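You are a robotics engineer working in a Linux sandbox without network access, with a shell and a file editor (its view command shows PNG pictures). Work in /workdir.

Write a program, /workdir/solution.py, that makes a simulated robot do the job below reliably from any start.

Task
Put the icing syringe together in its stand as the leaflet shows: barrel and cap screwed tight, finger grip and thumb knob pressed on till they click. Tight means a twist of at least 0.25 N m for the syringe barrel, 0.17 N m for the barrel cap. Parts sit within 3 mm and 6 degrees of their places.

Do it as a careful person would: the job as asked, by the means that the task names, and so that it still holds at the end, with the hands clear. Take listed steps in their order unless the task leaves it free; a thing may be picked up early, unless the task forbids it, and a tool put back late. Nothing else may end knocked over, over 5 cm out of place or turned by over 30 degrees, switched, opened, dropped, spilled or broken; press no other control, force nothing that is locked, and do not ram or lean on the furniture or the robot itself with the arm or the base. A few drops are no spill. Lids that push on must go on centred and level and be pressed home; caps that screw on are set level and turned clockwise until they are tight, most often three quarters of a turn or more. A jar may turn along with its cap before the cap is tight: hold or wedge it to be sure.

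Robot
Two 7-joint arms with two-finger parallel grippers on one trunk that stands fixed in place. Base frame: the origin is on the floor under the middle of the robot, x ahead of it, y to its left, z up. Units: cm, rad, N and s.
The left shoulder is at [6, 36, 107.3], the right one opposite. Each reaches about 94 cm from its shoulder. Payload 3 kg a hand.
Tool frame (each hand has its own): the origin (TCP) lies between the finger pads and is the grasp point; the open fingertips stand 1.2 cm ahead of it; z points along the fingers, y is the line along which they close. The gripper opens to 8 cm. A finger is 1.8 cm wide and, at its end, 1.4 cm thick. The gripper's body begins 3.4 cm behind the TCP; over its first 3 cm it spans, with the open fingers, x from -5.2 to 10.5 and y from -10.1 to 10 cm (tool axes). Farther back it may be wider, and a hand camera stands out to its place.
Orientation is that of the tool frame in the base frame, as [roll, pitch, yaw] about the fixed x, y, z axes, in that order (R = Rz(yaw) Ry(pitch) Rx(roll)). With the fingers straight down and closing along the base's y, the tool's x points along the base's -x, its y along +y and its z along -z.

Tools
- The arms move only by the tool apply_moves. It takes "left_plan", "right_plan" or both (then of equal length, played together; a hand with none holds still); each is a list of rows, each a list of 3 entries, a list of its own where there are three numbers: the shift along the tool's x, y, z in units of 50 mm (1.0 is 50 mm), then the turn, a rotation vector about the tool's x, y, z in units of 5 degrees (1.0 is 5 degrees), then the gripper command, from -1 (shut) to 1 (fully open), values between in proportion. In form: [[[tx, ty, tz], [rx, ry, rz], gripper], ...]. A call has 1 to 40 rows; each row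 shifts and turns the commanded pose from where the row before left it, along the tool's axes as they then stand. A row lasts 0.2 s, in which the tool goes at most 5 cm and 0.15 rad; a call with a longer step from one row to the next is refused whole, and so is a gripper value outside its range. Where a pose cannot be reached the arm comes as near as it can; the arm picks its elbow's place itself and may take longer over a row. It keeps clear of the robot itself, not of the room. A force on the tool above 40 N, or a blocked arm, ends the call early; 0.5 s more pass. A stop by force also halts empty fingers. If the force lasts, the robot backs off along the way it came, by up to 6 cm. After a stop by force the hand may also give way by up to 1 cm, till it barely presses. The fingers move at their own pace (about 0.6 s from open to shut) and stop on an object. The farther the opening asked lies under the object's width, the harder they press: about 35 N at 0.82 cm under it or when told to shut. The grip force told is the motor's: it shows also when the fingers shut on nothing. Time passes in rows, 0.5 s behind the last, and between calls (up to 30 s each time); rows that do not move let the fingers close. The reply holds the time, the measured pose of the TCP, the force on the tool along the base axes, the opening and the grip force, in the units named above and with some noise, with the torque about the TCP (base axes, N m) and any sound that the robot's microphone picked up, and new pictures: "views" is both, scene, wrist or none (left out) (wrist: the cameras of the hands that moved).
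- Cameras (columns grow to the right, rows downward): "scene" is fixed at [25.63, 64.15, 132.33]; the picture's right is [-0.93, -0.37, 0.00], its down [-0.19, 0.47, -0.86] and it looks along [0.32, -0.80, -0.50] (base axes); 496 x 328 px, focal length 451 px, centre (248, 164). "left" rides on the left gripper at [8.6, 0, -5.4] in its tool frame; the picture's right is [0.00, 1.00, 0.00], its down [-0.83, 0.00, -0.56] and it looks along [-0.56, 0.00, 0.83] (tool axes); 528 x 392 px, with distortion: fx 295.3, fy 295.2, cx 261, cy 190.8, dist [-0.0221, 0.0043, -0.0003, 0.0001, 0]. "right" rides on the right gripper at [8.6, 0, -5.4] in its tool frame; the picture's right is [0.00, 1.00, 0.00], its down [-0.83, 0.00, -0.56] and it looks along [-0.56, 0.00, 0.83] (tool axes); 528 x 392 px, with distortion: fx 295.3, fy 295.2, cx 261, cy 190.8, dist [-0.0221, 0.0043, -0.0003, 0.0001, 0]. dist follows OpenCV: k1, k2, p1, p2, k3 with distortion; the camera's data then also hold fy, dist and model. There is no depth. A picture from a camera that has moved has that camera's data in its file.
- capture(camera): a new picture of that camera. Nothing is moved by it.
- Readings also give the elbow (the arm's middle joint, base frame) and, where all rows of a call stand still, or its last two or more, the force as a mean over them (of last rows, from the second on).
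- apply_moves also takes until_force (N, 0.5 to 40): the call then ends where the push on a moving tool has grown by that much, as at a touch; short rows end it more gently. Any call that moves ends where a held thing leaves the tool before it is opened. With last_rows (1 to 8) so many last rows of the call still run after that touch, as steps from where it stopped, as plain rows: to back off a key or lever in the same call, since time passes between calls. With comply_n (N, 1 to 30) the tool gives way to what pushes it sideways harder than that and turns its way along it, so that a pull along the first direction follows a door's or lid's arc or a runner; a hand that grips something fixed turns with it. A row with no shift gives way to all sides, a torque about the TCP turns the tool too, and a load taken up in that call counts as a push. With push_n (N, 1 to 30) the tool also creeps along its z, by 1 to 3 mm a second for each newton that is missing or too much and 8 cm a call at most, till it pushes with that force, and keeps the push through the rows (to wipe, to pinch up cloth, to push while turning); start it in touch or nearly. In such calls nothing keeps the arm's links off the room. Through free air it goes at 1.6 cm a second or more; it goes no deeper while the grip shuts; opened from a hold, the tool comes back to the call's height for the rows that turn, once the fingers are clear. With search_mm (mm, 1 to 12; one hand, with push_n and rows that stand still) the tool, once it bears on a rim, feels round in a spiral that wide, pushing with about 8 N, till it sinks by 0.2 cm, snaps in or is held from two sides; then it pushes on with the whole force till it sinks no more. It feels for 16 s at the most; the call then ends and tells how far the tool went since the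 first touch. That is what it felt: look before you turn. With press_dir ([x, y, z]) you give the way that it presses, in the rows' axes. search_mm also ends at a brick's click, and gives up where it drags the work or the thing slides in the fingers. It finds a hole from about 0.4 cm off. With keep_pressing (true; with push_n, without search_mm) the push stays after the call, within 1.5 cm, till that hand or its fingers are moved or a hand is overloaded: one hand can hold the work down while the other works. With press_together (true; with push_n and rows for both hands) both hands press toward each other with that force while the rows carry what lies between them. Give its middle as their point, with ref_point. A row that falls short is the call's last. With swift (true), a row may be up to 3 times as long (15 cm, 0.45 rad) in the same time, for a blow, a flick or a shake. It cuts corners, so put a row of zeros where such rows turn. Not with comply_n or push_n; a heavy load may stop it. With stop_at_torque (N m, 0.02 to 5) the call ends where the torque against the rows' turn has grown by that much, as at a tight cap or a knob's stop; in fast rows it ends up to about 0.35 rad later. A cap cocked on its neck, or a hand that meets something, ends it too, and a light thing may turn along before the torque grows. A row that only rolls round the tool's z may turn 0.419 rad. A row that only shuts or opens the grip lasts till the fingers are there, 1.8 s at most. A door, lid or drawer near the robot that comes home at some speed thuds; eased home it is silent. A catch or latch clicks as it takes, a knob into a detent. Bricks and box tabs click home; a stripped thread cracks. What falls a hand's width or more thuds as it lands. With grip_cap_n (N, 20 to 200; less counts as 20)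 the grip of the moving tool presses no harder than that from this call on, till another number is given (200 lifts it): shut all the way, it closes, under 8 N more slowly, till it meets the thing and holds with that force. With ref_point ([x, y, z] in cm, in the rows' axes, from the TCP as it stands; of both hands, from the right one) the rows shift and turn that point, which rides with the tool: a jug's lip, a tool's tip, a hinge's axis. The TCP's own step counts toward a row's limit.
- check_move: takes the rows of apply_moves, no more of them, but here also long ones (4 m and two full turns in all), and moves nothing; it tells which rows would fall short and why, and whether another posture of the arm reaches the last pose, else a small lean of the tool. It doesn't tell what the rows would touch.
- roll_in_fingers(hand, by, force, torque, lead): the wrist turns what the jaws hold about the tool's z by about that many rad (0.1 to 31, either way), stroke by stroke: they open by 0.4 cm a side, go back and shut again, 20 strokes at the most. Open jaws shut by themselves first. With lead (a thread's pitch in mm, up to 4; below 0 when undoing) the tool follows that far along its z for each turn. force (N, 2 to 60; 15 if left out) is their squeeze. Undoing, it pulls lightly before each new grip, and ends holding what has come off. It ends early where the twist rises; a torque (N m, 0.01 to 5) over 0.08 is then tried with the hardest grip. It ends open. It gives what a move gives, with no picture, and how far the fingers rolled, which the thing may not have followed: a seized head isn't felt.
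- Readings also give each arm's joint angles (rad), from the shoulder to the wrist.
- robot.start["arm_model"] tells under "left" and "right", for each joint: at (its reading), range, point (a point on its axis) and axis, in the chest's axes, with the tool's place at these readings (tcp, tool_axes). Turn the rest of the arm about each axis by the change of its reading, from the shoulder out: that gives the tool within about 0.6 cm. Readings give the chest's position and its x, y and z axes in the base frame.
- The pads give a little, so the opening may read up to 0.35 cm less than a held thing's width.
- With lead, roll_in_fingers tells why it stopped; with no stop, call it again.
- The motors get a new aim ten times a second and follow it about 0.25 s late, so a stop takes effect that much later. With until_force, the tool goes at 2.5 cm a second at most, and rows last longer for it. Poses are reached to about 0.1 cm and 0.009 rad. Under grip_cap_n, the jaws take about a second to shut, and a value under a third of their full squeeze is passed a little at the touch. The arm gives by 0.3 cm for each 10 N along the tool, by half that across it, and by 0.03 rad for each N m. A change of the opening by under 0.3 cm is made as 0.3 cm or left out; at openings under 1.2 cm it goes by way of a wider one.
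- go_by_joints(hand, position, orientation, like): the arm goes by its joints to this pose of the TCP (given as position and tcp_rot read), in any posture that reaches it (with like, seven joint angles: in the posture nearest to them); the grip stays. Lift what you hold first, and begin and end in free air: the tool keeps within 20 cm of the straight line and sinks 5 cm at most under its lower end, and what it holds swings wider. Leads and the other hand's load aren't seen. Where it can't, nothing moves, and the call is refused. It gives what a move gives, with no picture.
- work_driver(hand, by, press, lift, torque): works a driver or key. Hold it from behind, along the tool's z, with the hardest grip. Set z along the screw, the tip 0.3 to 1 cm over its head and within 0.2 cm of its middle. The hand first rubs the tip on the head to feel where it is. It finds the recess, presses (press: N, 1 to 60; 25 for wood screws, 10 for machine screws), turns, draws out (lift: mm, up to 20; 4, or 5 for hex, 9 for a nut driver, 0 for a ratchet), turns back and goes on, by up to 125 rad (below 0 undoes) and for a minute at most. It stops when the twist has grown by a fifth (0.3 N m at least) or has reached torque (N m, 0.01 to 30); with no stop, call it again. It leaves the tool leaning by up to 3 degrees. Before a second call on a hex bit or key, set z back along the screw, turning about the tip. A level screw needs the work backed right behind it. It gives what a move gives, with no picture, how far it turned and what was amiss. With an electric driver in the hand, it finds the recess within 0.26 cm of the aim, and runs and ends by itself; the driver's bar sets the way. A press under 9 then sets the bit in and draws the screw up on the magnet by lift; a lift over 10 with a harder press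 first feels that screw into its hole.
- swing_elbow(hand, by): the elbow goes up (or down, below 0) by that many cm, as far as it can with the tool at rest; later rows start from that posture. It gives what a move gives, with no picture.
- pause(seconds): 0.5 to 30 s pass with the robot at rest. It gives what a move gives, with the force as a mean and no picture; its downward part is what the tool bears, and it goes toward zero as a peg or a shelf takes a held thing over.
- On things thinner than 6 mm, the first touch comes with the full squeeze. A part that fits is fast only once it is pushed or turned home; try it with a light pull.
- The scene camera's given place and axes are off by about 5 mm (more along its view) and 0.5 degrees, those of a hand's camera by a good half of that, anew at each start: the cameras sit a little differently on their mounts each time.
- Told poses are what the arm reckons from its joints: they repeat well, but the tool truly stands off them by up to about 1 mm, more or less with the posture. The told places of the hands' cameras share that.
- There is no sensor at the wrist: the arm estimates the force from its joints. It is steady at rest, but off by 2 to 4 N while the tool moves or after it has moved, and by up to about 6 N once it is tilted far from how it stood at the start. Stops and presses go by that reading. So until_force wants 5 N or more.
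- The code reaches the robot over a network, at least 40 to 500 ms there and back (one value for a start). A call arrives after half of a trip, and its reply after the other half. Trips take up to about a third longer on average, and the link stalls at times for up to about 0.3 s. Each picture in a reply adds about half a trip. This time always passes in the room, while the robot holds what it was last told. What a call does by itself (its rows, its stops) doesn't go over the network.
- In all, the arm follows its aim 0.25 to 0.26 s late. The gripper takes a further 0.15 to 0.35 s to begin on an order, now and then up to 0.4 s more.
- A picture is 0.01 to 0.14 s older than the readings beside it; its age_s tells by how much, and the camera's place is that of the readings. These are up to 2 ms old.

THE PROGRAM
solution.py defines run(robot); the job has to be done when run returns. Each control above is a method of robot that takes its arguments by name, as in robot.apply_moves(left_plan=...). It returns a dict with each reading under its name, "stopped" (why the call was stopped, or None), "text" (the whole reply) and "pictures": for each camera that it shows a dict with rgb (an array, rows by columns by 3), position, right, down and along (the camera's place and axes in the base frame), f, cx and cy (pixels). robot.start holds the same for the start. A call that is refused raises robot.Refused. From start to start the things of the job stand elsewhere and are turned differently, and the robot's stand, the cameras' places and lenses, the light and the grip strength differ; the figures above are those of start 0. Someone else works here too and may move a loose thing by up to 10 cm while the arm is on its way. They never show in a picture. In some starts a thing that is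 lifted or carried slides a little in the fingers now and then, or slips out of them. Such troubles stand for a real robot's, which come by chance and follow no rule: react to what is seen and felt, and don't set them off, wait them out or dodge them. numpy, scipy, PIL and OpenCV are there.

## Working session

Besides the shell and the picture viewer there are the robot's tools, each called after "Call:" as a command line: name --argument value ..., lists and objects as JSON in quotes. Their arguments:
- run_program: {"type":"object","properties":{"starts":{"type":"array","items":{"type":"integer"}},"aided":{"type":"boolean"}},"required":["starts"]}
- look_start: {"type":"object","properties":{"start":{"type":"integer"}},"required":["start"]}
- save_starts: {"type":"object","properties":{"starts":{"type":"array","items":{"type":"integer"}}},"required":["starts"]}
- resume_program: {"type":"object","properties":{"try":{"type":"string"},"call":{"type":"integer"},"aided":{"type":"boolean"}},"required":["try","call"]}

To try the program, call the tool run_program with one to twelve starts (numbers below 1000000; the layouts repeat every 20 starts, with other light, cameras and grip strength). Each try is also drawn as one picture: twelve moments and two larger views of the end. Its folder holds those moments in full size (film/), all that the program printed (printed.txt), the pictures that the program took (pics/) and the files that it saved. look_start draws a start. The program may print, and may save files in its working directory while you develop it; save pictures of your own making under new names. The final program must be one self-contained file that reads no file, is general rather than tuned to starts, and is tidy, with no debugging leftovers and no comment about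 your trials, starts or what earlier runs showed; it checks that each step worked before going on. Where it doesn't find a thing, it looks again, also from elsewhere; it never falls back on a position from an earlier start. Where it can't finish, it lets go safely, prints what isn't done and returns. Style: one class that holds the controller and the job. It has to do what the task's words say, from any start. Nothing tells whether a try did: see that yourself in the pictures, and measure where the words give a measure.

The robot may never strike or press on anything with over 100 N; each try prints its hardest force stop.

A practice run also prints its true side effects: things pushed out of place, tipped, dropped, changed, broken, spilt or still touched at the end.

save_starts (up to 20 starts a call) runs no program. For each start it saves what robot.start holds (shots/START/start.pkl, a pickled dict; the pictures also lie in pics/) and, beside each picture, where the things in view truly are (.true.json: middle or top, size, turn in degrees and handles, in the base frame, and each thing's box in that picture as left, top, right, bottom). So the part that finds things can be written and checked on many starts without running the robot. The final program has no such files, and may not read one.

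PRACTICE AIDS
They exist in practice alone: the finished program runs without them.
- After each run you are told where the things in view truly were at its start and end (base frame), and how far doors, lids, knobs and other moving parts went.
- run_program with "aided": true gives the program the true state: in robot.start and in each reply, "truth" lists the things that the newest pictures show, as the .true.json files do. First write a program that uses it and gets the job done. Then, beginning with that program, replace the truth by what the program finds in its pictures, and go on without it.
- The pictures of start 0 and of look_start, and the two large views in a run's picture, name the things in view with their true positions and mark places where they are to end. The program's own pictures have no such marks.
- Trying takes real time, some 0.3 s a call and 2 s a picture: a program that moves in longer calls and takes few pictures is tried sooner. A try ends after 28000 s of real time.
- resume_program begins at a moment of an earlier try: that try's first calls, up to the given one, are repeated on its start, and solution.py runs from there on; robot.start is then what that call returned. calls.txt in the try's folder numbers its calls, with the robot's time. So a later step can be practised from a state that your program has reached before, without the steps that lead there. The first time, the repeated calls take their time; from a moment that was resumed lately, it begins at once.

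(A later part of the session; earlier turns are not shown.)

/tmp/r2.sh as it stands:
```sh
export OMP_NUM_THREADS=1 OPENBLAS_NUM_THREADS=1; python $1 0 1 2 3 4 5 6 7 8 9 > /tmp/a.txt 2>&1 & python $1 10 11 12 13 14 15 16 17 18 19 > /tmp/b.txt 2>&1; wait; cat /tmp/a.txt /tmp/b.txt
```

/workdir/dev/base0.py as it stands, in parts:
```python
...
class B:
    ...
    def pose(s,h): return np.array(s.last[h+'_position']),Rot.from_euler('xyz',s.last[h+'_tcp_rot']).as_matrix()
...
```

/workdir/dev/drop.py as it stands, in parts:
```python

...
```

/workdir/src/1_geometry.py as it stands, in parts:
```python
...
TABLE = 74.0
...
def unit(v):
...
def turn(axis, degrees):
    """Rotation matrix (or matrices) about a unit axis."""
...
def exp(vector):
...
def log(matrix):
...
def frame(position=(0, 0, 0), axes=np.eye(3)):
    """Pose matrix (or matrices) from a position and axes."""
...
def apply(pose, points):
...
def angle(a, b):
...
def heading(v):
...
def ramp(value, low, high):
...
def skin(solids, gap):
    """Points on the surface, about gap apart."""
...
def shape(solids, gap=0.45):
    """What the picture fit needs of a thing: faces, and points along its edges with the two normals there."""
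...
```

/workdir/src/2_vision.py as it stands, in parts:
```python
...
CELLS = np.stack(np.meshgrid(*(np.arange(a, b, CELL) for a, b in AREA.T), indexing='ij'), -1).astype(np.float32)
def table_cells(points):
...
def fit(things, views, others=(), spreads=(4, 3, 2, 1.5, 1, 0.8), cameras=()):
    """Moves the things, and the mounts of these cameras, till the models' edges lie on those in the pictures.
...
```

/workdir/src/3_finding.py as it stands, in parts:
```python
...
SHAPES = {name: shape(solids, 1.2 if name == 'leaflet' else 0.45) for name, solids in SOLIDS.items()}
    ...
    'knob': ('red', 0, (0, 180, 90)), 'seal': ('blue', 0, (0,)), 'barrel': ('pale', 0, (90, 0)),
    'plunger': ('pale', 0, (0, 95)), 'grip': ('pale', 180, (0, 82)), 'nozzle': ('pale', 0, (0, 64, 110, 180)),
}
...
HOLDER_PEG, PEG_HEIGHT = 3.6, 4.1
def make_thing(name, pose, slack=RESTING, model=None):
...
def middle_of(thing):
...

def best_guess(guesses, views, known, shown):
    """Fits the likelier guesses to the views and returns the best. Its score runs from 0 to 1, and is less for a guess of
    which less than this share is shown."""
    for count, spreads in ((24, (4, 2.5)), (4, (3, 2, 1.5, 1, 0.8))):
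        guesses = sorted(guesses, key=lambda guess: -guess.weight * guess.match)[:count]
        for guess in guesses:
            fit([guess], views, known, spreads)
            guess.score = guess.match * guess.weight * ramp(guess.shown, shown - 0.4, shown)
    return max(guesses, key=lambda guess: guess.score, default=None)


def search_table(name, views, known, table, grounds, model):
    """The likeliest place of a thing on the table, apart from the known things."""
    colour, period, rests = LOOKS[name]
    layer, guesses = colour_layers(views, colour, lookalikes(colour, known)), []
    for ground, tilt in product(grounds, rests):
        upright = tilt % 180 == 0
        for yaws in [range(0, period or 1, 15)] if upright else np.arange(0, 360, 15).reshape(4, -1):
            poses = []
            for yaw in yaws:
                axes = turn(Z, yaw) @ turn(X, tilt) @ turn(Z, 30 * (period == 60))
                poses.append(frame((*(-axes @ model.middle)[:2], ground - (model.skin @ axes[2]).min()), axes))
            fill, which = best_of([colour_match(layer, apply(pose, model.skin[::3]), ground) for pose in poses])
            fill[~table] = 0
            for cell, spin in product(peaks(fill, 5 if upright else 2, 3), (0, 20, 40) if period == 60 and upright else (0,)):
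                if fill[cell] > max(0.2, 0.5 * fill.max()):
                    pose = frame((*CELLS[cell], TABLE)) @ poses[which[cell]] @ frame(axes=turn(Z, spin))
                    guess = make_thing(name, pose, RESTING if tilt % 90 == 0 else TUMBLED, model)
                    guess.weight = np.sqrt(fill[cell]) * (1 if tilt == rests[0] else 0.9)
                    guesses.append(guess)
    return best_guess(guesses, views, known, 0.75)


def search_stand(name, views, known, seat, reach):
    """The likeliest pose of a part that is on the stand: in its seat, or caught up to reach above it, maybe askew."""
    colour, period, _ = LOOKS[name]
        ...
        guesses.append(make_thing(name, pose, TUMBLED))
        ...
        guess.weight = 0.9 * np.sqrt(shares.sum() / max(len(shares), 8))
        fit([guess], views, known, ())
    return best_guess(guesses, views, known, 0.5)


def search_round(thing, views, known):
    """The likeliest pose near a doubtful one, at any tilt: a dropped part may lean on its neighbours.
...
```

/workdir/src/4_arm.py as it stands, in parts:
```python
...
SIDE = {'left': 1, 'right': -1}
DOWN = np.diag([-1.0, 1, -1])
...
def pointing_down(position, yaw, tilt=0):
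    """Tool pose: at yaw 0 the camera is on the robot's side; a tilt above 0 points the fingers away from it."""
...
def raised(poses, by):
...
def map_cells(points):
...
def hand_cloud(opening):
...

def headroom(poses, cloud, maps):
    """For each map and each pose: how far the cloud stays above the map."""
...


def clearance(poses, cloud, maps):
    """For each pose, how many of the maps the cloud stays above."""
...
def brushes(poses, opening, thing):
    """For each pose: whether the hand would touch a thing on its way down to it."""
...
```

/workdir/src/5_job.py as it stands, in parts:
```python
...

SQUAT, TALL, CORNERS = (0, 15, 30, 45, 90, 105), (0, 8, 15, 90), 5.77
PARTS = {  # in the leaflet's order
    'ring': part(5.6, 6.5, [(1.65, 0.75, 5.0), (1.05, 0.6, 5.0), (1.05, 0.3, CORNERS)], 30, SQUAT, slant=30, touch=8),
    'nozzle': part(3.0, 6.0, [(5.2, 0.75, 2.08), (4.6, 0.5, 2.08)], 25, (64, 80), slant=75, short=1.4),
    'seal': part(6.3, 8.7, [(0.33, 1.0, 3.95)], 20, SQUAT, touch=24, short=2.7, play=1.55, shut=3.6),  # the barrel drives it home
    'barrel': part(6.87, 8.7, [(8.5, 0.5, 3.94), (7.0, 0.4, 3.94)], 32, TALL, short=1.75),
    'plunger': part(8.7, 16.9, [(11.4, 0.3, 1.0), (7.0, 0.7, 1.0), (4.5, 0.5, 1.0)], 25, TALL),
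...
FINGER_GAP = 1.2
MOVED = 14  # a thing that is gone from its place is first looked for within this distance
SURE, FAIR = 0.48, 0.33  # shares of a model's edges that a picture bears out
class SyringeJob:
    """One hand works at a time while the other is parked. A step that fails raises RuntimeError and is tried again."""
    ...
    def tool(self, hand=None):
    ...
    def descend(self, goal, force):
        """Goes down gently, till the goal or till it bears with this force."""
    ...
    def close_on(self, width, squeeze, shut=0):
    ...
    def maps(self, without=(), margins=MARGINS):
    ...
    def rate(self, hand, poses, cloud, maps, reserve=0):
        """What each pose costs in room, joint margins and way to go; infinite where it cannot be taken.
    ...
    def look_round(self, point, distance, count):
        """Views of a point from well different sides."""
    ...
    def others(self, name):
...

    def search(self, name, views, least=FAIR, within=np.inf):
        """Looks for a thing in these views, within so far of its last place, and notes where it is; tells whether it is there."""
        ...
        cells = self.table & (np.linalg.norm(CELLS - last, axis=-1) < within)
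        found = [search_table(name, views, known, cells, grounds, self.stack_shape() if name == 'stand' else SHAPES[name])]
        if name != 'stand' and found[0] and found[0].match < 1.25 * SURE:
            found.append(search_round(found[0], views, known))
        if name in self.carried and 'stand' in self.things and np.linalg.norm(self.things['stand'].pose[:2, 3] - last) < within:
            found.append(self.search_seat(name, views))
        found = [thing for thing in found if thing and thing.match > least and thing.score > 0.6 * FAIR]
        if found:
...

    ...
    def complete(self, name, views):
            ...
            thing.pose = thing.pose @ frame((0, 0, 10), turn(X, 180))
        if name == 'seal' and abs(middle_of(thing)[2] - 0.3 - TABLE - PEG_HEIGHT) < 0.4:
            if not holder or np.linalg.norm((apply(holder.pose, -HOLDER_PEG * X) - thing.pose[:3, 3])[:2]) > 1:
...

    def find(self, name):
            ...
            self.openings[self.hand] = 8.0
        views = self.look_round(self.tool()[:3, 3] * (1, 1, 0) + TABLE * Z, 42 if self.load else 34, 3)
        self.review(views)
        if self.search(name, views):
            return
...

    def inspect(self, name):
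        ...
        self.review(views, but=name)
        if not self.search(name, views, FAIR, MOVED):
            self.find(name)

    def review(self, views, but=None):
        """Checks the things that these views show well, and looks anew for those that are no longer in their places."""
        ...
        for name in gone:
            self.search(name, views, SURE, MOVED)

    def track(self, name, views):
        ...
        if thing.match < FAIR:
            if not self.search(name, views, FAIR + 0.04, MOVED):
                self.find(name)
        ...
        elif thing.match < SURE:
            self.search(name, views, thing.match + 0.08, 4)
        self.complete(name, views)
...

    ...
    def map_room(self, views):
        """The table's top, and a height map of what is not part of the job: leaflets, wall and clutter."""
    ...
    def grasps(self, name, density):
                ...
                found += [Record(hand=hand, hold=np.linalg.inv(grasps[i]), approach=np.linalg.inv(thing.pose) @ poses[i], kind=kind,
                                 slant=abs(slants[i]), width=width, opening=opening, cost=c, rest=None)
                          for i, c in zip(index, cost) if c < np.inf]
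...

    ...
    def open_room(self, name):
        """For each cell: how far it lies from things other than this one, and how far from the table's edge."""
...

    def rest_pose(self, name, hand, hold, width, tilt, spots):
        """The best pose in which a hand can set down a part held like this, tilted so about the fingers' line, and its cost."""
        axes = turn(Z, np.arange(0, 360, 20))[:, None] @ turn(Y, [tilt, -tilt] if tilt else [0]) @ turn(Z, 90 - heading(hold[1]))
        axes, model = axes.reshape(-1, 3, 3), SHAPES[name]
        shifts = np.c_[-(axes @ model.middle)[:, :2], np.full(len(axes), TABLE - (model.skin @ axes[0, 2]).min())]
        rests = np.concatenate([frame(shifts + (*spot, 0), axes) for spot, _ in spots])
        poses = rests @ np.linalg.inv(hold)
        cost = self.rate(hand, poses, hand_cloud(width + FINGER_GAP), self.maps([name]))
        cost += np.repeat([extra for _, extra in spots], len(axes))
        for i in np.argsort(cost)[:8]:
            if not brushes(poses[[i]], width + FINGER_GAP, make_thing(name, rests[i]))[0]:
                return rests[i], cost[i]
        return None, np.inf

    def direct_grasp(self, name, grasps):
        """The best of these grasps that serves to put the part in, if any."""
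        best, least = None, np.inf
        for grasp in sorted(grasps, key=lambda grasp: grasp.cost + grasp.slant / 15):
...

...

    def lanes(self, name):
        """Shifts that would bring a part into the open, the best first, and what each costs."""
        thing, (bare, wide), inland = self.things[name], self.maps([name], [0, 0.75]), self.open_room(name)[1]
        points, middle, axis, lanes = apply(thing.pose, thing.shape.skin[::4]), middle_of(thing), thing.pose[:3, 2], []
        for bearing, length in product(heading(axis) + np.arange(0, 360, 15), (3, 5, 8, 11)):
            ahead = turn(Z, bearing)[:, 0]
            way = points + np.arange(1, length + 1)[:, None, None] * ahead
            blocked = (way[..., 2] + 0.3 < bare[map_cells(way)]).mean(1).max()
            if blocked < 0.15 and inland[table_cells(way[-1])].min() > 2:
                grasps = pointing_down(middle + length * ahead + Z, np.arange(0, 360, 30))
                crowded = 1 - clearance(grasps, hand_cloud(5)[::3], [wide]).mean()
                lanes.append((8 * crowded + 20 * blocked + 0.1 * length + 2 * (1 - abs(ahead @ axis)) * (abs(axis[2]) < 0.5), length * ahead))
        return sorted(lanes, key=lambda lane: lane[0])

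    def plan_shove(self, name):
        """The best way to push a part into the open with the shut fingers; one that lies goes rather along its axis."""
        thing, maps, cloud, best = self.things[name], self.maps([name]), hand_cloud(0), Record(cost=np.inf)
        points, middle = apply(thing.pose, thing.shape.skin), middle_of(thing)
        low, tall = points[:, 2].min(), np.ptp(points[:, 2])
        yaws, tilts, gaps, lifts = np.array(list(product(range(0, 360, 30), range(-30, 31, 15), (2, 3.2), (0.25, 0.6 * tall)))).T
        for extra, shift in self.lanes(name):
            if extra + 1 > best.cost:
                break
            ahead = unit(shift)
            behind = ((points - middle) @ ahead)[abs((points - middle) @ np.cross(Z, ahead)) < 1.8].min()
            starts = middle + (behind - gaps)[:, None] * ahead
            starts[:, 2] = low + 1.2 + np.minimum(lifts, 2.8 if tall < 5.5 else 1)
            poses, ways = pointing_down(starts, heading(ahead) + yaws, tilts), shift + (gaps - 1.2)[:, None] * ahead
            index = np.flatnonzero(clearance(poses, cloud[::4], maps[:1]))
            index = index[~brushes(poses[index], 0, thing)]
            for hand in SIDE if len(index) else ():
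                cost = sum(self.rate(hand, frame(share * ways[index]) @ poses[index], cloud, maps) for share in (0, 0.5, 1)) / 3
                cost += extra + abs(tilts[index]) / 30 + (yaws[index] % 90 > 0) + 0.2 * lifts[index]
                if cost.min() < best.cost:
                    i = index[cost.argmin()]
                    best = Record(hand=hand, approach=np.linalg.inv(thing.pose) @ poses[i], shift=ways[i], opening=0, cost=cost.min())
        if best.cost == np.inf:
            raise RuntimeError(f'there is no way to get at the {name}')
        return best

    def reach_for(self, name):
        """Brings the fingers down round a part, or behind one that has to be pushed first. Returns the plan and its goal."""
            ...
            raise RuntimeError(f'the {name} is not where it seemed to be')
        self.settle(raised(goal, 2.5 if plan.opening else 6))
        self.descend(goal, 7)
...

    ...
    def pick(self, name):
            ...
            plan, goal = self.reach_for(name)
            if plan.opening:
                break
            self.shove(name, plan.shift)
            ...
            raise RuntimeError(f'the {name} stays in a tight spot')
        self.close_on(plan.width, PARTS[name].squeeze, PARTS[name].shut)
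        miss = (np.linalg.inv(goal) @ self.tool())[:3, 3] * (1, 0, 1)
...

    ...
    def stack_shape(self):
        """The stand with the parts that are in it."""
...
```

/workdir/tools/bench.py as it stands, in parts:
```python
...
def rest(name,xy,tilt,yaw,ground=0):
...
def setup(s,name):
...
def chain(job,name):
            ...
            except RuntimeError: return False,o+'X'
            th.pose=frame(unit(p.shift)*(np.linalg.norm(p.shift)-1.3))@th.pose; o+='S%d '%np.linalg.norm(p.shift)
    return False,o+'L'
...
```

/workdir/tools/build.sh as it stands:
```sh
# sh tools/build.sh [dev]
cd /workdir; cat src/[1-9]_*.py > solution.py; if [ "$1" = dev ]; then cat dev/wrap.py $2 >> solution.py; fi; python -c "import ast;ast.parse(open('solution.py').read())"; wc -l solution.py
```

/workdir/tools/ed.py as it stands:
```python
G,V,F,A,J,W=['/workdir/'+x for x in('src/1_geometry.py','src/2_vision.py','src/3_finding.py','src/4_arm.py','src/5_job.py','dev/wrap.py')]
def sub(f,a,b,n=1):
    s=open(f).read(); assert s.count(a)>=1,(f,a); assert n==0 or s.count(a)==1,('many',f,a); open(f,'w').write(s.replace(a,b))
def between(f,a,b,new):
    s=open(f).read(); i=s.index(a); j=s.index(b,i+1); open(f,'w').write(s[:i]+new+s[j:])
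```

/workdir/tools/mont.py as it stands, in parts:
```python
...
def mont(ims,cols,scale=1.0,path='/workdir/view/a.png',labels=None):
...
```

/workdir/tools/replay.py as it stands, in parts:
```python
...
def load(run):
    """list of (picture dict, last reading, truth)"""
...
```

```bash
cat /tmp/bash_jobs.1000/363663c36e4f/stdout
```

```text
0 ring0[D] ring180[R105 R15 D] ring90[R45 D] nozz113[S10 R64 D] nozz64[D] seal0[D] barr90[R0 D] plun95[R90 R0 D] cap0[D] cap180[R90 R30 D] cap142[R90 R30 D] grip0[R0 D] **grip82[S13 S5 S3 S3 S3 S3 S3 L]@54.7,-6.0,-48 knob0[D] **knob180[S13 S10 S3 S5 S5 S5 S4 L]@59.7,-10.1,-26(56s) knob90[R15 D]
1 ring0[D] ring180[R105 R45 D] ring90[R30 D] nozz113[R64 D] nozz64[D] **seal0[X]@54.9,6.4,-87 barr90[R0 D] plun95[R0 D] cap0[D] cap180[R90 R15 D] cap142[R90 R15 D] grip0[R0 D] **grip82[S13 S3 S5 S3 S3 S5 S3 L]@43.7,-7.3,-117 knob0[R0 D] **knob180[S10 S3 S3 S5 S3 S5 S5 L]@62.0,-19.7,69(49s) knob90[R15 D]
2 ring0[D] ring180[R105 R45 D] ring90[R15 D] nozz113[S8 R64 D] nozz64[D] **seal0[X]@56.1,19.8,-157 barr90[R90 R0 D] plun95[R0 D] cap0[D] cap180[R90 R30 D] cap142[R90 R15 D] grip0[D] **grip82[S8 S5 S5 S5 S5 S5 S5 L]@46.7,20.4,-20 knob0[D] **knob180[S5 S3 S3 S5 S5 S5 S3 L]@46.4,-9.0,-134(60s) knob90[R15 D]
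3 ring0[D] ring180[R105 R45 D] ring90[R30 D] nozz113[S3 S10 R64 D] nozz64[D] seal0[D] barr90[R0 D] plun95[R0 D] cap0[D] cap180[R90 R30 D] cap142[R90 R30 D] grip0[D] **grip82[S3 S3 S3 S3 S3 S3 S3 L]@44.9,-26.9,-12 knob0[D] **knob180[S3 S10 S5 S5 S5 S5 S5 L]@51.2,-7.9,30(55s) knob90[S12 R15 D]
4 ring0[D] ring180[R105 R30 D] ring90[R45 D] nozz113[R64 D] nozz64[D] **seal0[X]@66.3,15.8,-82 barr90[R0 D] plun95[R0 D] cap0[D] cap180[R90 R30 D] cap142[R90 R15 D] grip0[D] **grip82[S5 S3 S3 S3 S3 S3 S3 L]@59.0,-2.5,-32 knob0[D] **knob180[S5 X]@61.8,1.8,105 knob90[R15 D]
5 ring0[D] ring180[R105 R30 D] ring90[R30 D] nozz113[D] nozz64[D] seal0[D] barr90[R90 R0 D] plun95[R0 D] cap0[D] **cap180[X]@70.3,-15.4,173 cap142[R90 R15 D] grip0[D] **grip82[S5 S5 S3 S5 S3 S3 S5 L]@55.5,10.4,-29 knob0[D] **knob180[S5 S3 S5 S3 S3 S5 S5 L]@48.2,-31.0,-113(56s) knob90[R15 D]
6 ring0[D] ring180[R105 R15 D] ring90[R15 D] nozz113[R64 D] nozz64[D] seal0[R0 D] barr90[R0 D] plun95[R15 D] cap0[D] cap180[R90 R15 D] cap142[R90 R15 D] grip0[D] **grip82[S3 S3 S3 S5 S3 S5 S3 L]@47.0,12.8,161 knob0[D] **knob180[X]@57.8,-9.8,-160 knob90[R45 D]
7 ring0[D] ring180[R105 R45 D] ring90[R15 D] **nozz113[S5 X]@54.6,15.6,-55 **nozz64[X]@54.6,16.6,54 **seal0[X]@50.7,16.6,-147 barr90[R0 D] plun95[R0 D] cap0[D] cap180[R90 R15 D] cap142[R90 R15 D] grip0[D] **grip82[S10 S10 S3 S5 S5 S5 S5 L]@46.4,14.4,-66 knob0[D] **knob180[S5 S3 S3 S5 S5 S5 S5 L]@49.5,-4.8,130(60s) knob90[R15 D]
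8 ring0[D] ring180[R105 R30 D] ring90[R45 D] nozz113[D] nozz64[D] seal0[R0 D] barr90[R0 D] plun95[R0 D] cap0[D] cap180[R90 R15 D] cap142[R90 R15 D] grip0[S13 D] **grip82[S5 S5 S3 S3 S3 S5 S5 L]@36.2,-2.9,-3 knob0[D] **knob180[S4 S5 S3 S3 S5 S3 S5 L]@39.2,-25.8,-68(69s) knob90[R90 R30 D]
9 ring0[D] ring180[R105 R45 D] ring90[R15 D] nozz113[R64 D] **nozz64[X]@71.8,23.0,81 seal0[D] barr90[R0 D] plun95[R0 D] cap0[D] cap180[R105 R30 D] **cap142[S5 X]@62.1,-8.8,78 grip0[D] **grip82[S5 S3 S5 S5 S5 S5 S5 L]@47.6,-20.3,-155 knob0[D] **knob180[S5 S5 S5 S5 S5 S5 S3 L]@44.7,-8.6,-17(65s) knob90[R15 D]
10 ring0[D] ring180[R105 R15 D] ring90[R45 D] nozz113[S5 S12 D] nozz64[D] seal0[R0 D] barr90[R0 D] plun95[R0 D] cap0[D] cap180[R90 R15 D] cap142[R90 R15 D] grip0[D] **grip82[S3 S5 S3 S3 S5 S3 S5 L]@48.9,22.9,116 knob0[D] **knob180[S13 S5 S5 S5 S5 S5 S5 L]@51.2,7.4,176(60s) knob90[R15 D]
11 ring0[D] ring180[R105 R30 D] ring90[R15 D] nozz113[D] nozz64[D] seal0[D] barr90[R0 D] plun95[R0 D] cap0[D] cap180[R90 R15 D] cap142[R90 R15 D] grip0[S13 D] **grip82[S13 S5 S5 S5 S5 S5 S5 L]@53.5,5.1,-134 knob0[D] **knob180[S3 S5 S5 S5 S3 S3 S5 L]@58.6,-11.7,58(58s) knob90[R15 D]
12 ring0[D] **ring180[R105 R90 R90 R90 R90 R90 R90 L]@41.3,12.0,11 ring90[R15 D] nozz113[R64 D] nozz64[D] **seal0[X]@53.2,16.0,177 barr90[R0 D] plun95[R0 D] cap0[D] cap180[R90 R15 D] cap142[R90 R15 D] grip0[D] **grip82[S11 S5 S3 S3 S3 S3 S3 L]@50.4,19.6,103 knob0[D] **knob180[S5 S5 S3 S5 S3 S5 S5 L]@38.8,24.0,-9(59s) knob90[R45 D]
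13 ring0[D] ring180[R105 R30 D] ring90[R30 D] nozz113[S5 R64 D] nozz64[D] seal0[D] barr90[R0 D] plun95[R0 D] cap0[D] cap180[R90 R45 D] cap142[R90 R30 D] grip0[D] **grip82[S5 S4 S3 S5 S3 S5 S3 L]@44.5,18.9,-126 knob0[D] **knob180[S5 S5 S5 S5 S3 S5 S5 L]@42.8,-11.8,112(54s) knob90[R15 D]
14 ring0[D] **ring180[X]@68.7,35.8,77(15s) **ring90[R90 R90 R90 R90 R90 R90 R90 L]@66.9,37.0,151 nozz113[S7 D] nozz64[D] seal0[R0 D] barr90[R0 D] plun95[R8 D] cap0[D] cap180[R90 R15 D] cap142[R90 R15 D] grip0[R0 D] **grip82[S3 S13 S8 S3 S5 S3 S5 L]@38.7,10.4,-109 knob0[D] **knob180[S3 S3 S5 S5 S5 S5 S5 L]@42.1,4.7,178(58s) knob90[R15 D]
15 ring0[D] **ring180[R105 R90 R90 R90 R90 R90 R90 L]@55.2,-19.1,-86 ring90[R15 D] nozz113[R64 D] nozz64[D] **seal0[X]@45.4,-1.0,72 barr90[S11 R0 D] plun95[R15 D] cap0[D] cap180[R90 R15 D] cap142[R90 R15 D] grip0[R0 D] **grip82[S10 S5 S5 S3 S3 S3 S3 L]@37.4,-9.5,-117 knob0[D] **knob180[S10 S5 S5 S3 S3 S3 S3 L]@40.7,11.2,-29(61s) knob90[R15 D]
16 ring0[D] ring180[R105 R15 D] ring90[R15 D] nozz113[R80 D] nozz64[D] **seal0[X]@57.2,22.4,20 barr90[R0 D] plun95[R0 D] cap0[D] cap180[R90 R30 D] cap142[R90 R30 D] grip0[D] **grip82[S3 S3 S3 S5 S3 S5 S3 L]@54.0,-1.5,-157 knob0[D] **knob180[X]@60.1,7.1,-42 knob90[R45 D]
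17 ring0[D] ring180[R105 R45 D] ring90[R90 R15 D] nozz113[S7 R64 D] nozz64[D] seal0[D] barr90[R0 D] plun95[R0 D] cap0[D] cap180[R90 R15 D] cap142[R90 R30 D] grip0[D] **grip82[S5 S5 S3 S5 S5 S5 S5 L]@38.6,14.9,56 knob0[R0 D] **knob180[S13 S5 S5 S5 S5 S5 S5 L]@50.3,0.6,-116(62s) knob90[R45 D]
18 ring0[D] **ring180[S3 S5 X]@56.2,0.7,-20(54s) ring90[R45 D] nozz113[R64 D] nozz64[D] **seal0[X]@63.3,-0.4,-97 barr90[R0 D] plun95[R0 D] cap0[D] cap180[R90 R15 D] cap142[R90 R30 D] grip0[D] **grip82[S5 S3 S5 S3 S3 S5 S3 L]@50.4,-0.4,25 knob0[D] **knob180[S5 S5 S5 S5 S5 S5 S5 L]@51.3,-22.3,29(56s) knob90[R90 R30 D]
19 ring0[D] ring180[R105 R30 D] ring90[R15 D] nozz113[R64 D] nozz64[D] seal0[D] barr90[R0 D] plun95[R0 D] cap0[D] cap180[R90 R30 D] cap142[R90 R30 D] grip0[D] **grip82[S3 S5 S3 S5 S3 S3 S5 L]@46.0,1.4,110 knob0[D] **knob180[S5 S3 S5 S5 S5 S3 S5 L]@49.6,-32.4,19(53s) knob90[R15 D]
```

```bash
cd /workdir && cat > /tmp/c12.py <<'E'
exec(open('/workdir/tools/bench.py').read())
from mont import mont
CASES=[(1,'seal',(54.9,6.4),0,0),(2,'seal',(56.1,19.8),0,0),(4,'seal',(66.3,15.8),0,0),(7,'seal',(50.7,16.6),0,0),(12,'seal',(53.2,16),0,0),(15,'seal',(45.4,-1),0,0),(16,'seal',(57.2,22.4),0,0),(18,'seal',(63.3,-.4),0,0),
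(7,'nozzle',(54.6,16.6),64,54),(9,'nozzle',(71.8,23),64,81),(5,'cap',(70.3,-15.4),180,173),(14,'ring',(68.7,35.8),180,77)]
if not os.environ.get('NOPIC'):
  ims=[]
  for s,name,xy,tilt,yaw in CASES:
    job=setup(s,name); job.things[name]=t=make_thing(name,rest(name,xy,tilt,yaw)); H=job.maps([name],[0])[0]-TABLE
    im=cv2.applyColorMap((np.clip(H/16,0,1)**.6*255).astype(np.uint8),cv2.COLORMAP_VIRIDIS)[...,::-1].copy(); im[map_cells(apply(t.pose,t.shape.skin))]=(255,0,0)
    i,j=map_cells(np.array(xy)); ims.append(cv2.resize(im[i-64:i+64,j-64:j+64][::-1,::-1],None,fx=2.5,fy=2.5,interpolation=0)); print(s,name,len(job.lanes(name)))
  mont(ims,4,path='/tmp/v.png',labels=[c[0] for c in CASES])
E
python /tmp/c12.py
```

```text
1 seal 16
2 seal 29
4 seal 19
7 seal 34
12 seal 27
15 seal 30
16 seal 33
18 seal 14
7 nozzle 42
9 nozzle 43
5 cap 59
14 ring 52
```

View /tmp/v.png

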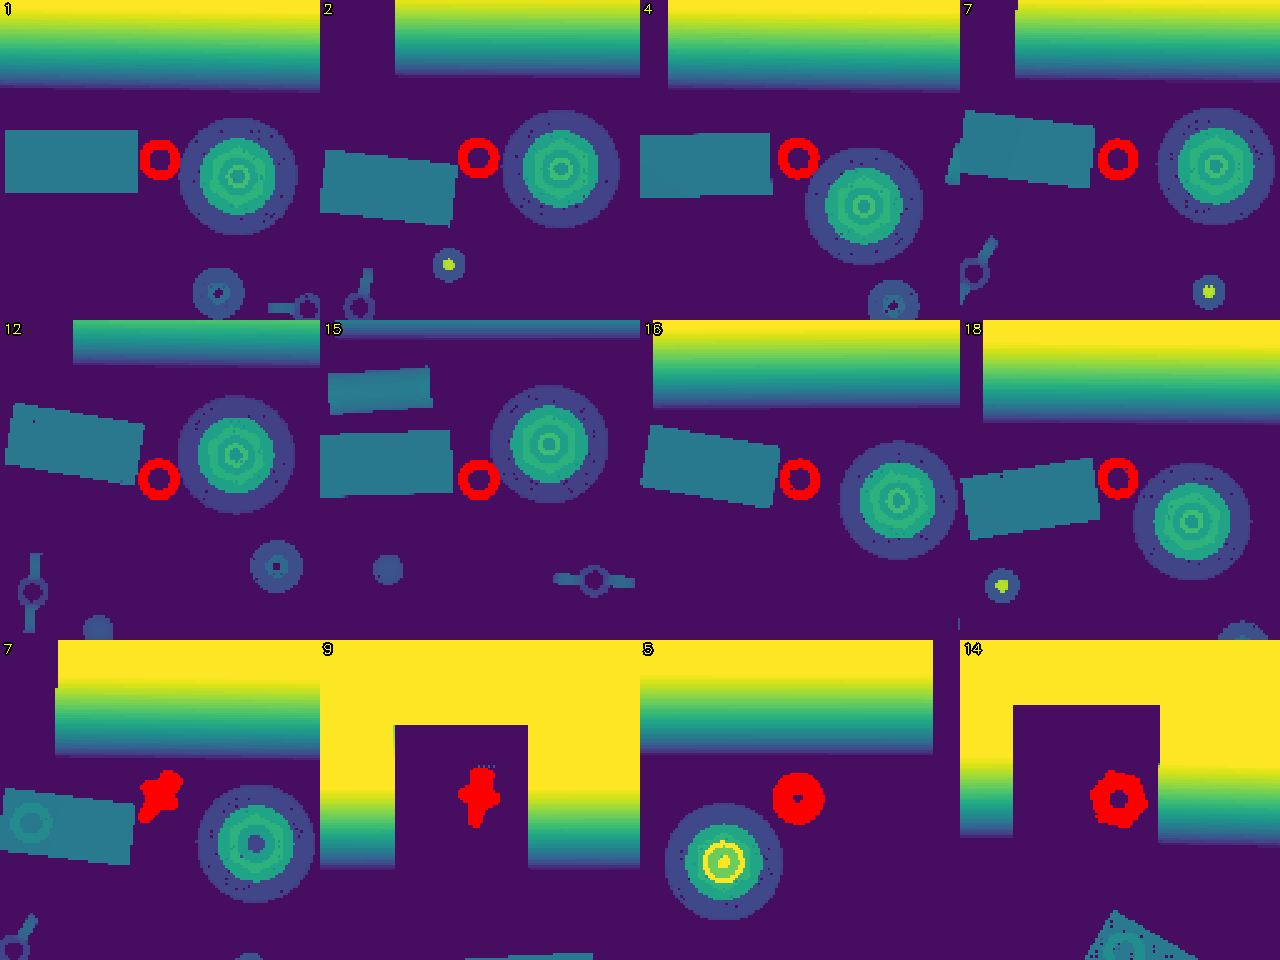

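```bash
cd /workdir && cat > /tmp/e5.py <<'E'
exec(open('/workdir/tools/ed.py').read())
between(J,"    def lanes(self, name):","    def reach_for(",'''    def lanes(self, name):
        """Shifts that would bring a part into the open, and what each costs; the best first.
        A part that lies goes rather along its axis, and a squat one so that it tips onto its bottom."""
        thing, (bare, wide), inland = self.things[name], self.maps([name], [0, 0.75]), self.open_room(name)[1]
        points, middle, axis, lanes = apply(thing.pose, thing.shape.skin[::4]), middle_of(thing), thing.pose[:3, 2], []
        for bearing, length in product(heading(axis) + np.arange(0, 360, 15), (3, 5, 8, 11)):
            ahead = turn(Z, bearing)[:, 0]
            way = points + np.arange(1, length + 1)[:, None, None] * ahead
            blocked = (way[..., 2] + 0.3 < bare[map_cells(way)]).mean(1).max()
            if blocked < 0.15 and inland[table_cells(way[-1])].min() > 2:
                grasps = pointing_down(middle + length * ahead + Z, np.arange(0, 360, 30))
                crowded = 1 - clearance(grasps, hand_cloud(5)[::3], [wide]).mean()
                askew = (abs(axis[2]) < 0.5) * (1 + ahead @ axis if PARTS[name].tilts is SQUAT else 1 - abs(ahead @ axis))
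                lanes.append((length * ahead, 8 * crowded + 20 * blocked + 2 * askew + 0.1 * length))
        return sorted(lanes, key=lambda lane: lane[1])

    def plan_shove(self, name):
        """The best way to push a part into the open, with the shut fingers or with the lower of the open ones."""
        thing, maps, best = self.things[name], self.maps([name]), Record(cost=np.inf)
        points, middle, count = apply(thing.pose, thing.shape.skin), middle_of(thing), 600
        tall, on_edge = np.ptp(points[:, 2]), PARTS[name].tilts is SQUAT and abs(thing.pose[2, 2]) < 0.5
        for (shift, extra), opening in product(self.lanes(name), (0, 8)):
            if extra + 3 > best.cost:
                break
            leans, gaps = self.chance.normal(0, 0.4, (count, 3)) * (1, 1, 0), self.chance.uniform(1.2, 3.2, count)
            axes, ahead = exp(leans) @ turn(Z, self.chance.uniform(0, 360, count)) @ DOWN, unit(shift)
            behind = ((points - middle) @ ahead)[abs((points - middle) @ np.cross(Z, ahead)) < 1.8].min()
            starts = middle + (behind - gaps)[:, None] * ahead
            starts[:, 2] = points[:, 2].min() + 0.2 + (0.6 * tall if on_edge else self.chance.uniform(0, 0.6 * tall if tall < 5 else 1, count))
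            poses, ways = frame(starts - lowest_tip(axes, opening), axes), shift + (gaps - 0.7)[:, None] * ahead
            index = np.flatnonzero(clearance(poses, hand_cloud(opening)[::4], maps[:1]))[:80]
            index = index[~brushes(poses[index], opening, thing)]
            for hand in SIDE if len(index) else ():
                cost = sum(self.rate(hand, frame(share * ways[index]) @ poses[index], hand_cloud(opening), maps) for share in (0, 0.5, 1))
                cost = cost / 3 + extra + 2 * np.linalg.norm(leans[index], axis=1) + opening / 8
                if cost.min() < best.cost:
                    i = index[cost.argmin()]
                    best = Record(hand=hand, approach=np.linalg.inv(thing.pose) @ poses[i], opening=opening, shift=ways[i], cost=cost.min())
        if best.cost == np.inf:
            raise RuntimeError(f'there is no way to get at the {name}')
        return best

''')
sub(A,"def headroom(",'''def lowest_tip(axes, opening):
    """For each of the tool's orientations: where the lowest spot of one finger's end lies from the TCP; shut fingers count as one."""
    corners = np.array(list(product((-0.95, 0.95), (opening / 2 if opening else -1.45, opening / 2 + 1.45), [1.2])))
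    corners = (corners * np.where(axes[:, 2, 1, None, None] > 0, (1, -1, 1), 1)) @ axes.swapaxes(1, 2)
    lowest = corners[..., 2].min(1)
    weights = np.exp(4 * (lowest[:, None] - corners[..., 2]))[..., None]
    return np.c_[(weights * corners[..., :2]).sum(1) / weights.sum(1), lowest]


def headroom(''')
sub(J,"width=width, opening=opening, cost=c, rest=None)","width=width, opening=opening, cost=c, rest=None, shift=None)")
sub(J,"2.5 if plan.opening else 6","2.5 if plan.shift is None else 6")
sub(J,"            if plan.opening:\n","            if plan.shift is None:\n")
between(J,"    def rest_pose(","    def direct_grasp(",'''    def rest_pose(self, name, hand, hold, width, tilt, spots):
        """The best pose in which a hand can let go of a part held like this, tilted so about the fingers' line, and its cost.
        A squat part that is to stand on its edge may fall the last bit."""
        axes = turn(Z, np.arange(0, 360, 20))[:, None] @ turn(Y, [tilt, -tilt] if tilt else [0]) @ turn(Z, 90 - heading(hold[1]))
        axes, model, falls = axes.reshape(-1, 3, 3), SHAPES[name], (0, 1, 2) if tilt > 90 else (0,)
        shifts = np.c_[-(axes @ model.middle)[:, :2], np.full(len(axes), TABLE - (model.skin @ axes[0, 2]).min())]
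        rests = np.concatenate([frame(shifts + (*spot, fall), axes) for (spot, _), fall in product(spots, falls)])
        poses = rests @ np.linalg.inv(hold)
        cost = self.rate(hand, poses, hand_cloud(width + FINGER_GAP), self.maps([name]))
        cost += np.repeat([extra + 3 * fall for (_, extra), fall in product(spots, falls)], len(axes))
        cost += (tilt >= 90) * 2 * self.chance.random(len(cost))  # so that a pose that is of no use is not taken twice
        for i in np.argsort(cost)[:8]:
            if not brushes(poses[[i]], width + FINGER_GAP, make_thing(name, rests[i]))[0]:
                return rests[i], cost[i]
        return None, np.inf

''')
sub(J,"(0, 15, 30, 45, 90, 105)","(0, 15, 30, 45, 55, 90, 103)")
sub('/workdir/tools/bench.py',"            th.pose=frame(unit(p.shift)*(np.linalg.norm(p.shift)-1.3))@th.pose; o+='S%d '%np.linalg.norm(p.shift)","""            th.pose=frame(unit(p.shift)*(np.linalg.norm(p.shift)-1.3))@th.pose; o+='S%d%s '%(np.linalg.norm(p.shift),'o'*(p.opening>0))
            if PARTS[name].tilts is SQUAT and unit(p.shift)@th.pose[:3,2]<-.8: th.pose=rest(name,middle_of(th)[:2],0,heading(th.pose[:3,0]))""")
E
python /tmp/e5.py; cat > /tmp/c13.py <<'E'
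import os; os.environ['NOPIC']='1'; exec(open('/tmp/c12.py').read())
CASES+=[(3,'knob',(51.2,-7.9),180,30),(6,'knob',(57.8,-9.8),180,0),(16,'knob',(60.1,7.1),180,0),(12,'ring',(41.3,12),180,11),(14,'ring',(66.9,37),90,151),(18,'ring',(56.2,.7),180,-20),(9,'cap',(62.1,-8.8),142,78),(5,'grip',(55.5,10.4),82,-29)]
for s,name,xy,tilt,yaw in CASES[int(ARGS[0])>0::2]:
    job=setup(s,name); job.things[name]=make_thing(name,rest(name,xy,tilt,yaw))
    t0=time.time(); print(s,name,tilt,chain(job,name),'%.0fs'%(time.time()-t0),flush=True)
E
sh /tmp/r2.sh /tmp/c13.py
```

```text
1 seal 0 (False, 'S6o X') 8s
4 seal 0 (False, 'X') 4s
12 seal 0 (True, 'S12o D') 3s
16 seal 0 (True, 'S12o D') 4s
7 nozzle 64 (False, 'S4 X') 7s
5 cap 180 (True, 'R103 R15 D') 4s
3 knob 180 (True, 'R103 R15 D') 4s
16 knob 180 (False, 'X') 6s
14 ring 90 (True, 'R55 R0 D') 3s
9 cap 142 (True, 'R103 R30 D') 4s
2 seal 0 (True, 'S6o D') 5s
7 seal 0 (True, 'S11o D') 3s
15 seal 0 (True, 'S9 D') 4s
18 seal 0 (False, 'X') 4s
9 nozzle 64 (False, 'X') 4s
14 ring 180 (False, 'S4o X') 37s
6 knob 180 (False, 'S4 X') 13s
12 ring 180 (True, 'R103 R90 R45 D') 7s
18 ring 180 (True, 'S5 R103 R15 D') 20s
5 grip 82 (True, 'S4 D') 0s
```

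```bash
cd /workdir && grep -h "grip_cap_n': 20}" runs/02[3-7]*/log.txt | awk '{print $(NF-1),$NF}' | tr '\n' ';'; cat > /tmp/c14.py <<'E'
exec(open('/workdir/tools/replay.py').read())
from mont import mont
V=load('027_start30'); L=open('/workdir/runs/027_start30/log.txt').read().split('\n'); i=[k for k,l in enumerate(L) if 'find nozzle' in l][0]; P=[int(re.search(r'picture (\d+)',l)[1]) for l in L[i+1:i+4]]
mont([V[p].rgb for p in P],3,.8,'/tmp/v.png')
E
python /tmp/c14.py
```

```text
3.84 7.9;3.74 5.2;3.83 14.5;3.79 7.9;3.53 1.9;3.48 2.7;3.6 2.4;3.6 2.2;measured one;3.72 4.4;3.5 2.9;3.86 17.5;3.79 12.2;3.75 6.6;3.84 11.5;3.86 14.8;3.67 11.1;3.84 17.9;3.8 7.4;3.86 11.0;3.77 11.6;3.88 11.9;3.85 8.4;3.8 6.5;3.81 9.0;3.78 8.9;3.8 5.4;3.81 9.3;3.78 5.6;3.75 6.7;3.64 1.4;measured one;3.63 1.3;3.54 3.2;measured one;3.54 3.6;measured one;
```

View /tmp/v.png

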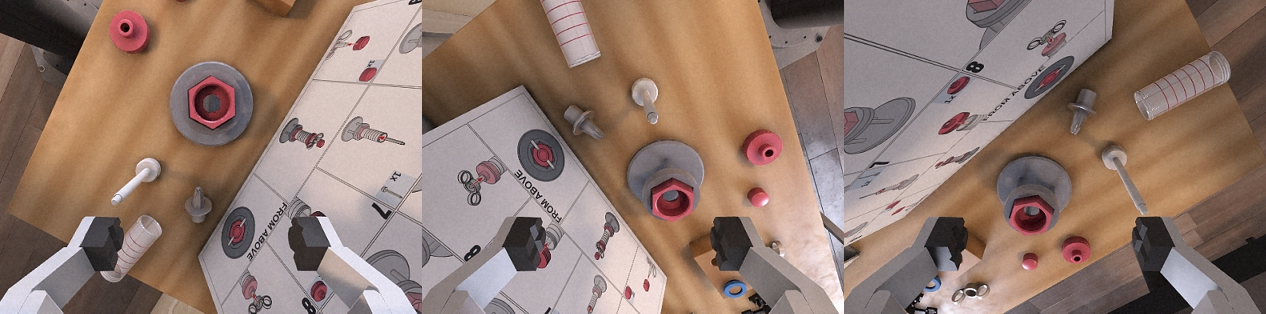

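```bash
cd /workdir && cat > /tmp/e6.py <<'E'
exec(open('/workdir/tools/ed.py').read())
between(F,"def best_guess(","def search_table(",'''def ranked(guesses, views, known, shown):
    """Fits the likelier guesses to the views and returns them, the best first. A guess's score runs from 0 to 1, and is
    less where less than this share of it is shown."""
    guesses = sorted(guesses, key=lambda guess: -guess.weight * guess.match)
    for count, spreads in ((24, (4, 2.5)), (4, (3, 2, 1.5, 1, 0.8))):
        for guess in guesses[:count]:
            fit([guess], views, known, spreads)
            guess.score = guess.match * guess.weight * ramp(guess.shown, shown - 0.4, shown)
        guesses = sorted(guesses[:24], key=lambda guess: -guess.score)
    return guesses


''')
sub(F,'"""The likeliest place of a thing on the table, apart from the known things."""','"""The likely poses of a thing that rests on the table, apart from the known things; the best first."""')
sub(F,"    return best_guess(guesses, views, known, 0.75)","    return ranked(guesses, views, known, 0.75)")
sub(F,"        fit([guess], views, known, ())\n    return best_guess(guesses, views, known, 0.5)","        fit([guess], views, known, ())\n    return ranked(guesses, views, known, 0.5)[0]")
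sub(F,"    return best_guess(guesses, views, known, 0.5)","    return ranked(guesses, views, known, 0.5)[0]")
between(J,"        found = [search_table(","        if name in self.carried and",'''        guesses = search_table(name, views, known, cells, grounds, self.stack_shape() if name == 'stand' else SHAPES[name])
        found, rounds = guesses[:1], 3 * (name != 'stand')
        while guesses and len(found) <= rounds and max(thing.match for thing in found) < 1.2 * SURE:
            found.append(search_round(guesses[0], views, known))
            found[-1].score *= found[-1].match > SURE
            guesses = [guess for guess in guesses if np.linalg.norm(middle_of(guess) - middle_of(guesses[0])) > 3]
''')
sub(J,"if thing and thing.match > least","if thing.match > least")
sub(J,'''        if name == 'seal' and abs(middle_of''','''        if name == 'seal' and thing.pose[2, 2] < 0:
            thing.pose = thing.pose @ frame((0, 0, 0.6), turn(X, 180))
        if name == 'seal' and abs(middle_of''')
sub(J,'''        self.close_on(plan.width, PARTS[name].squeeze''','''        if name == 'seal' and (self.failures or name in self.carried):  # it is so flat that the fingertips must go right down
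            self.descend(raised(goal, -0.35), 5)
        self.close_on(plan.width, PARTS[name].squeeze''')
sub(F,"(0, 64, 110, 180)","(0, 64, 113, 180)")
E
python /tmp/e6.py; cat > /tmp/c15.py <<'E'
exec(open('/workdir/tools/replay.py').read())
import time
V=load('027_start30'); L=open('/workdir/runs/027_start30/log.txt').read().split('\n'); i=[k for k,l in enumerate(L) if 'find nozzle' in l][0]; P=[int(re.search(r'picture (\d+)',l)[1]) for l in L[i+1:i+4]]
st=pickle.load(open('/workdir/shots/10/start.pkl','rb')); job=SyringeJob(Record(start=st))
job.map_room(V[1:9])
for n in ('stand','cap','knob','barrel','plunger','grip','seal'): job.search(n,V[1:9])
vs=[V[p] for p in P]
for g in search_table('nozzle',vs,job.others('nozzle'),job.table,(0,),SHAPES['nozzle'])[:12]: print(middle_of(g).round(1),int(angle(g.pose[:3,2],Z)),'%.2f %.2f %.2f %.2f'%(g.match,g.weight,g.shown,g.score))
t0=time.time(); print(job.search('nozzle',vs),middle_of(job.things['nozzle']),job.things['nozzle'].match,time.time()-t0)
E
python /tmp/c15.py
```

```text
[53.5 31.2 76.1] 116 0.31 0.83 0.89 0.25
[52.2 30.8 75.8] 61 0.30 0.83 0.83 0.25
[53.5 27.9 75.7] 61 0.31 0.80 0.84 0.25
[53.7 28.8 76.1] 112 0.30 0.81 0.84 0.25
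[54.5 26.9 76.8] 0 0.27 0.82 0.75 0.22
[53.3 28.6 76.1] 112 0.31 0.82 0.69 0.22
[ 65.  -11.   76.8] 0 0.23 0.83 1.00 0.19
[53.8 28.6 75.7] 62 0.29 0.81 0.67 0.19
[53.  31.5 76.1] 112 0.21 0.83 0.77 0.18
[55.4 24.  76.8] 0 0.29 0.87 0.63 0.18
[53.4 31.5 75.7] 62 0.21 0.83 0.78 0.18
[ 65.4 -11.1  76.8] 179 0.21 0.78 1.00 0.16
True [ 65.02398619 -10.62735936  75.96076267] 0.6289841455185344 5.052246809005737
```

```bash
cd /workdir && cat > /tmp/e7.py <<'E'
exec(open('/workdir/tools/ed.py').read())
between(J,"    def search(self, name","        guesses = search_table(",'''    def search(self, name, views, least=FAIR, near=(0, 0), within=np.inf):
        """Looks for a thing in these views, within so far of a place, and notes where it is; tells whether it is there.
        Where no resting pose fits well, the likeliest spots are tried at any tilt."""
        known, grounds = self.others(name), (PEG_HEIGHT, 0) if name == 'seal' else (0,)
        cells = self.table & (np.linalg.norm(CELLS - near[:2], axis=-1) < within)
''')
sub(J,"np.linalg.norm(self.things['stand'].pose[:2, 3] - last) < within","np.linalg.norm(self.things['stand'].pose[:2, 3] - near[:2]) < within")
sub(J,'''        views = self.look_round(self.tool()[:3, 3] * (1, 1, 0) + TABLE * Z, 42 if self.load else 34, 3)
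        self.review(views)
        if self.search(name, views):''','''        below = self.tool()[:3, 3] * (1, 1, 0) + TABLE * Z
        views = self.look_round(below, 42 if self.load else 34, 3)
        self.review(views)
        if self.search(name, views, SURE, below, MOVED) or self.search(name, views):''')
sub(J,"self.search(name, views, FAIR, MOVED)","self.search(name, views, FAIR, middle, MOVED)")
sub(J,"self.search(name, views, SURE, MOVED)","self.search(name, views, SURE, middle_of(self.things[name]), MOVED)")
sub(J,"self.search(name, views, FAIR + 0.04, MOVED)","self.search(name, views, FAIR + 0.04, middle_of(thing), MOVED)")
sub(J,"self.search(name, views, thing.match + 0.08, 4)","self.search(name, views, thing.match + 0.08, middle_of(thing), 4)")
E
python /tmp/e7.py; sh tools/build.sh dev dev/drop.py; grep -n "def track" -A22 src/5_job.py
```

```text
1727 solution.py
320:    def track(self, name, views):
321-        """Measures a thing in close views; tells whether it was where it had been thought to be."""
322-        thing = self.things[name]
323-        before = thing.pose
324-        fit([thing], views, self.others(name), (7, 4.5, 3, 2, 1.5, 1, 0.8))
325-        if thing.match < FAIR:
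326-            if not self.search(name, views, FAIR + 0.04, middle_of(thing), MOVED):
327-                self.find(name)
328-                return False
329-        elif thing.match < SURE:
330-            self.search(name, views, thing.match + 0.08, middle_of(thing), 4)
331-        self.complete(name, views)
332-        self.review(views, but=name)
333-        thing = self.things[name]
334-        thing.pose = aligned(thing.pose, before, LOOKS[name][1])
335-        shift, swing = difference(thing, before)
336-        return np.linalg.norm(shift) < 0.8 and swing < 17
337-
338-    def check_hold(self, views):
339-        """Measures how the load sits in the fingers, for it may have slid or swung."""
340-        load, views, trials = self.load, [from_tool(view) for view in views], []
341-        downward = unit(-self.tool()[2, :3] * (1, 0, 1))
342-        for swing, slide in product((0, 12, -12, 25, -25), (0, 0.35, 0.7, 1.2)):
```

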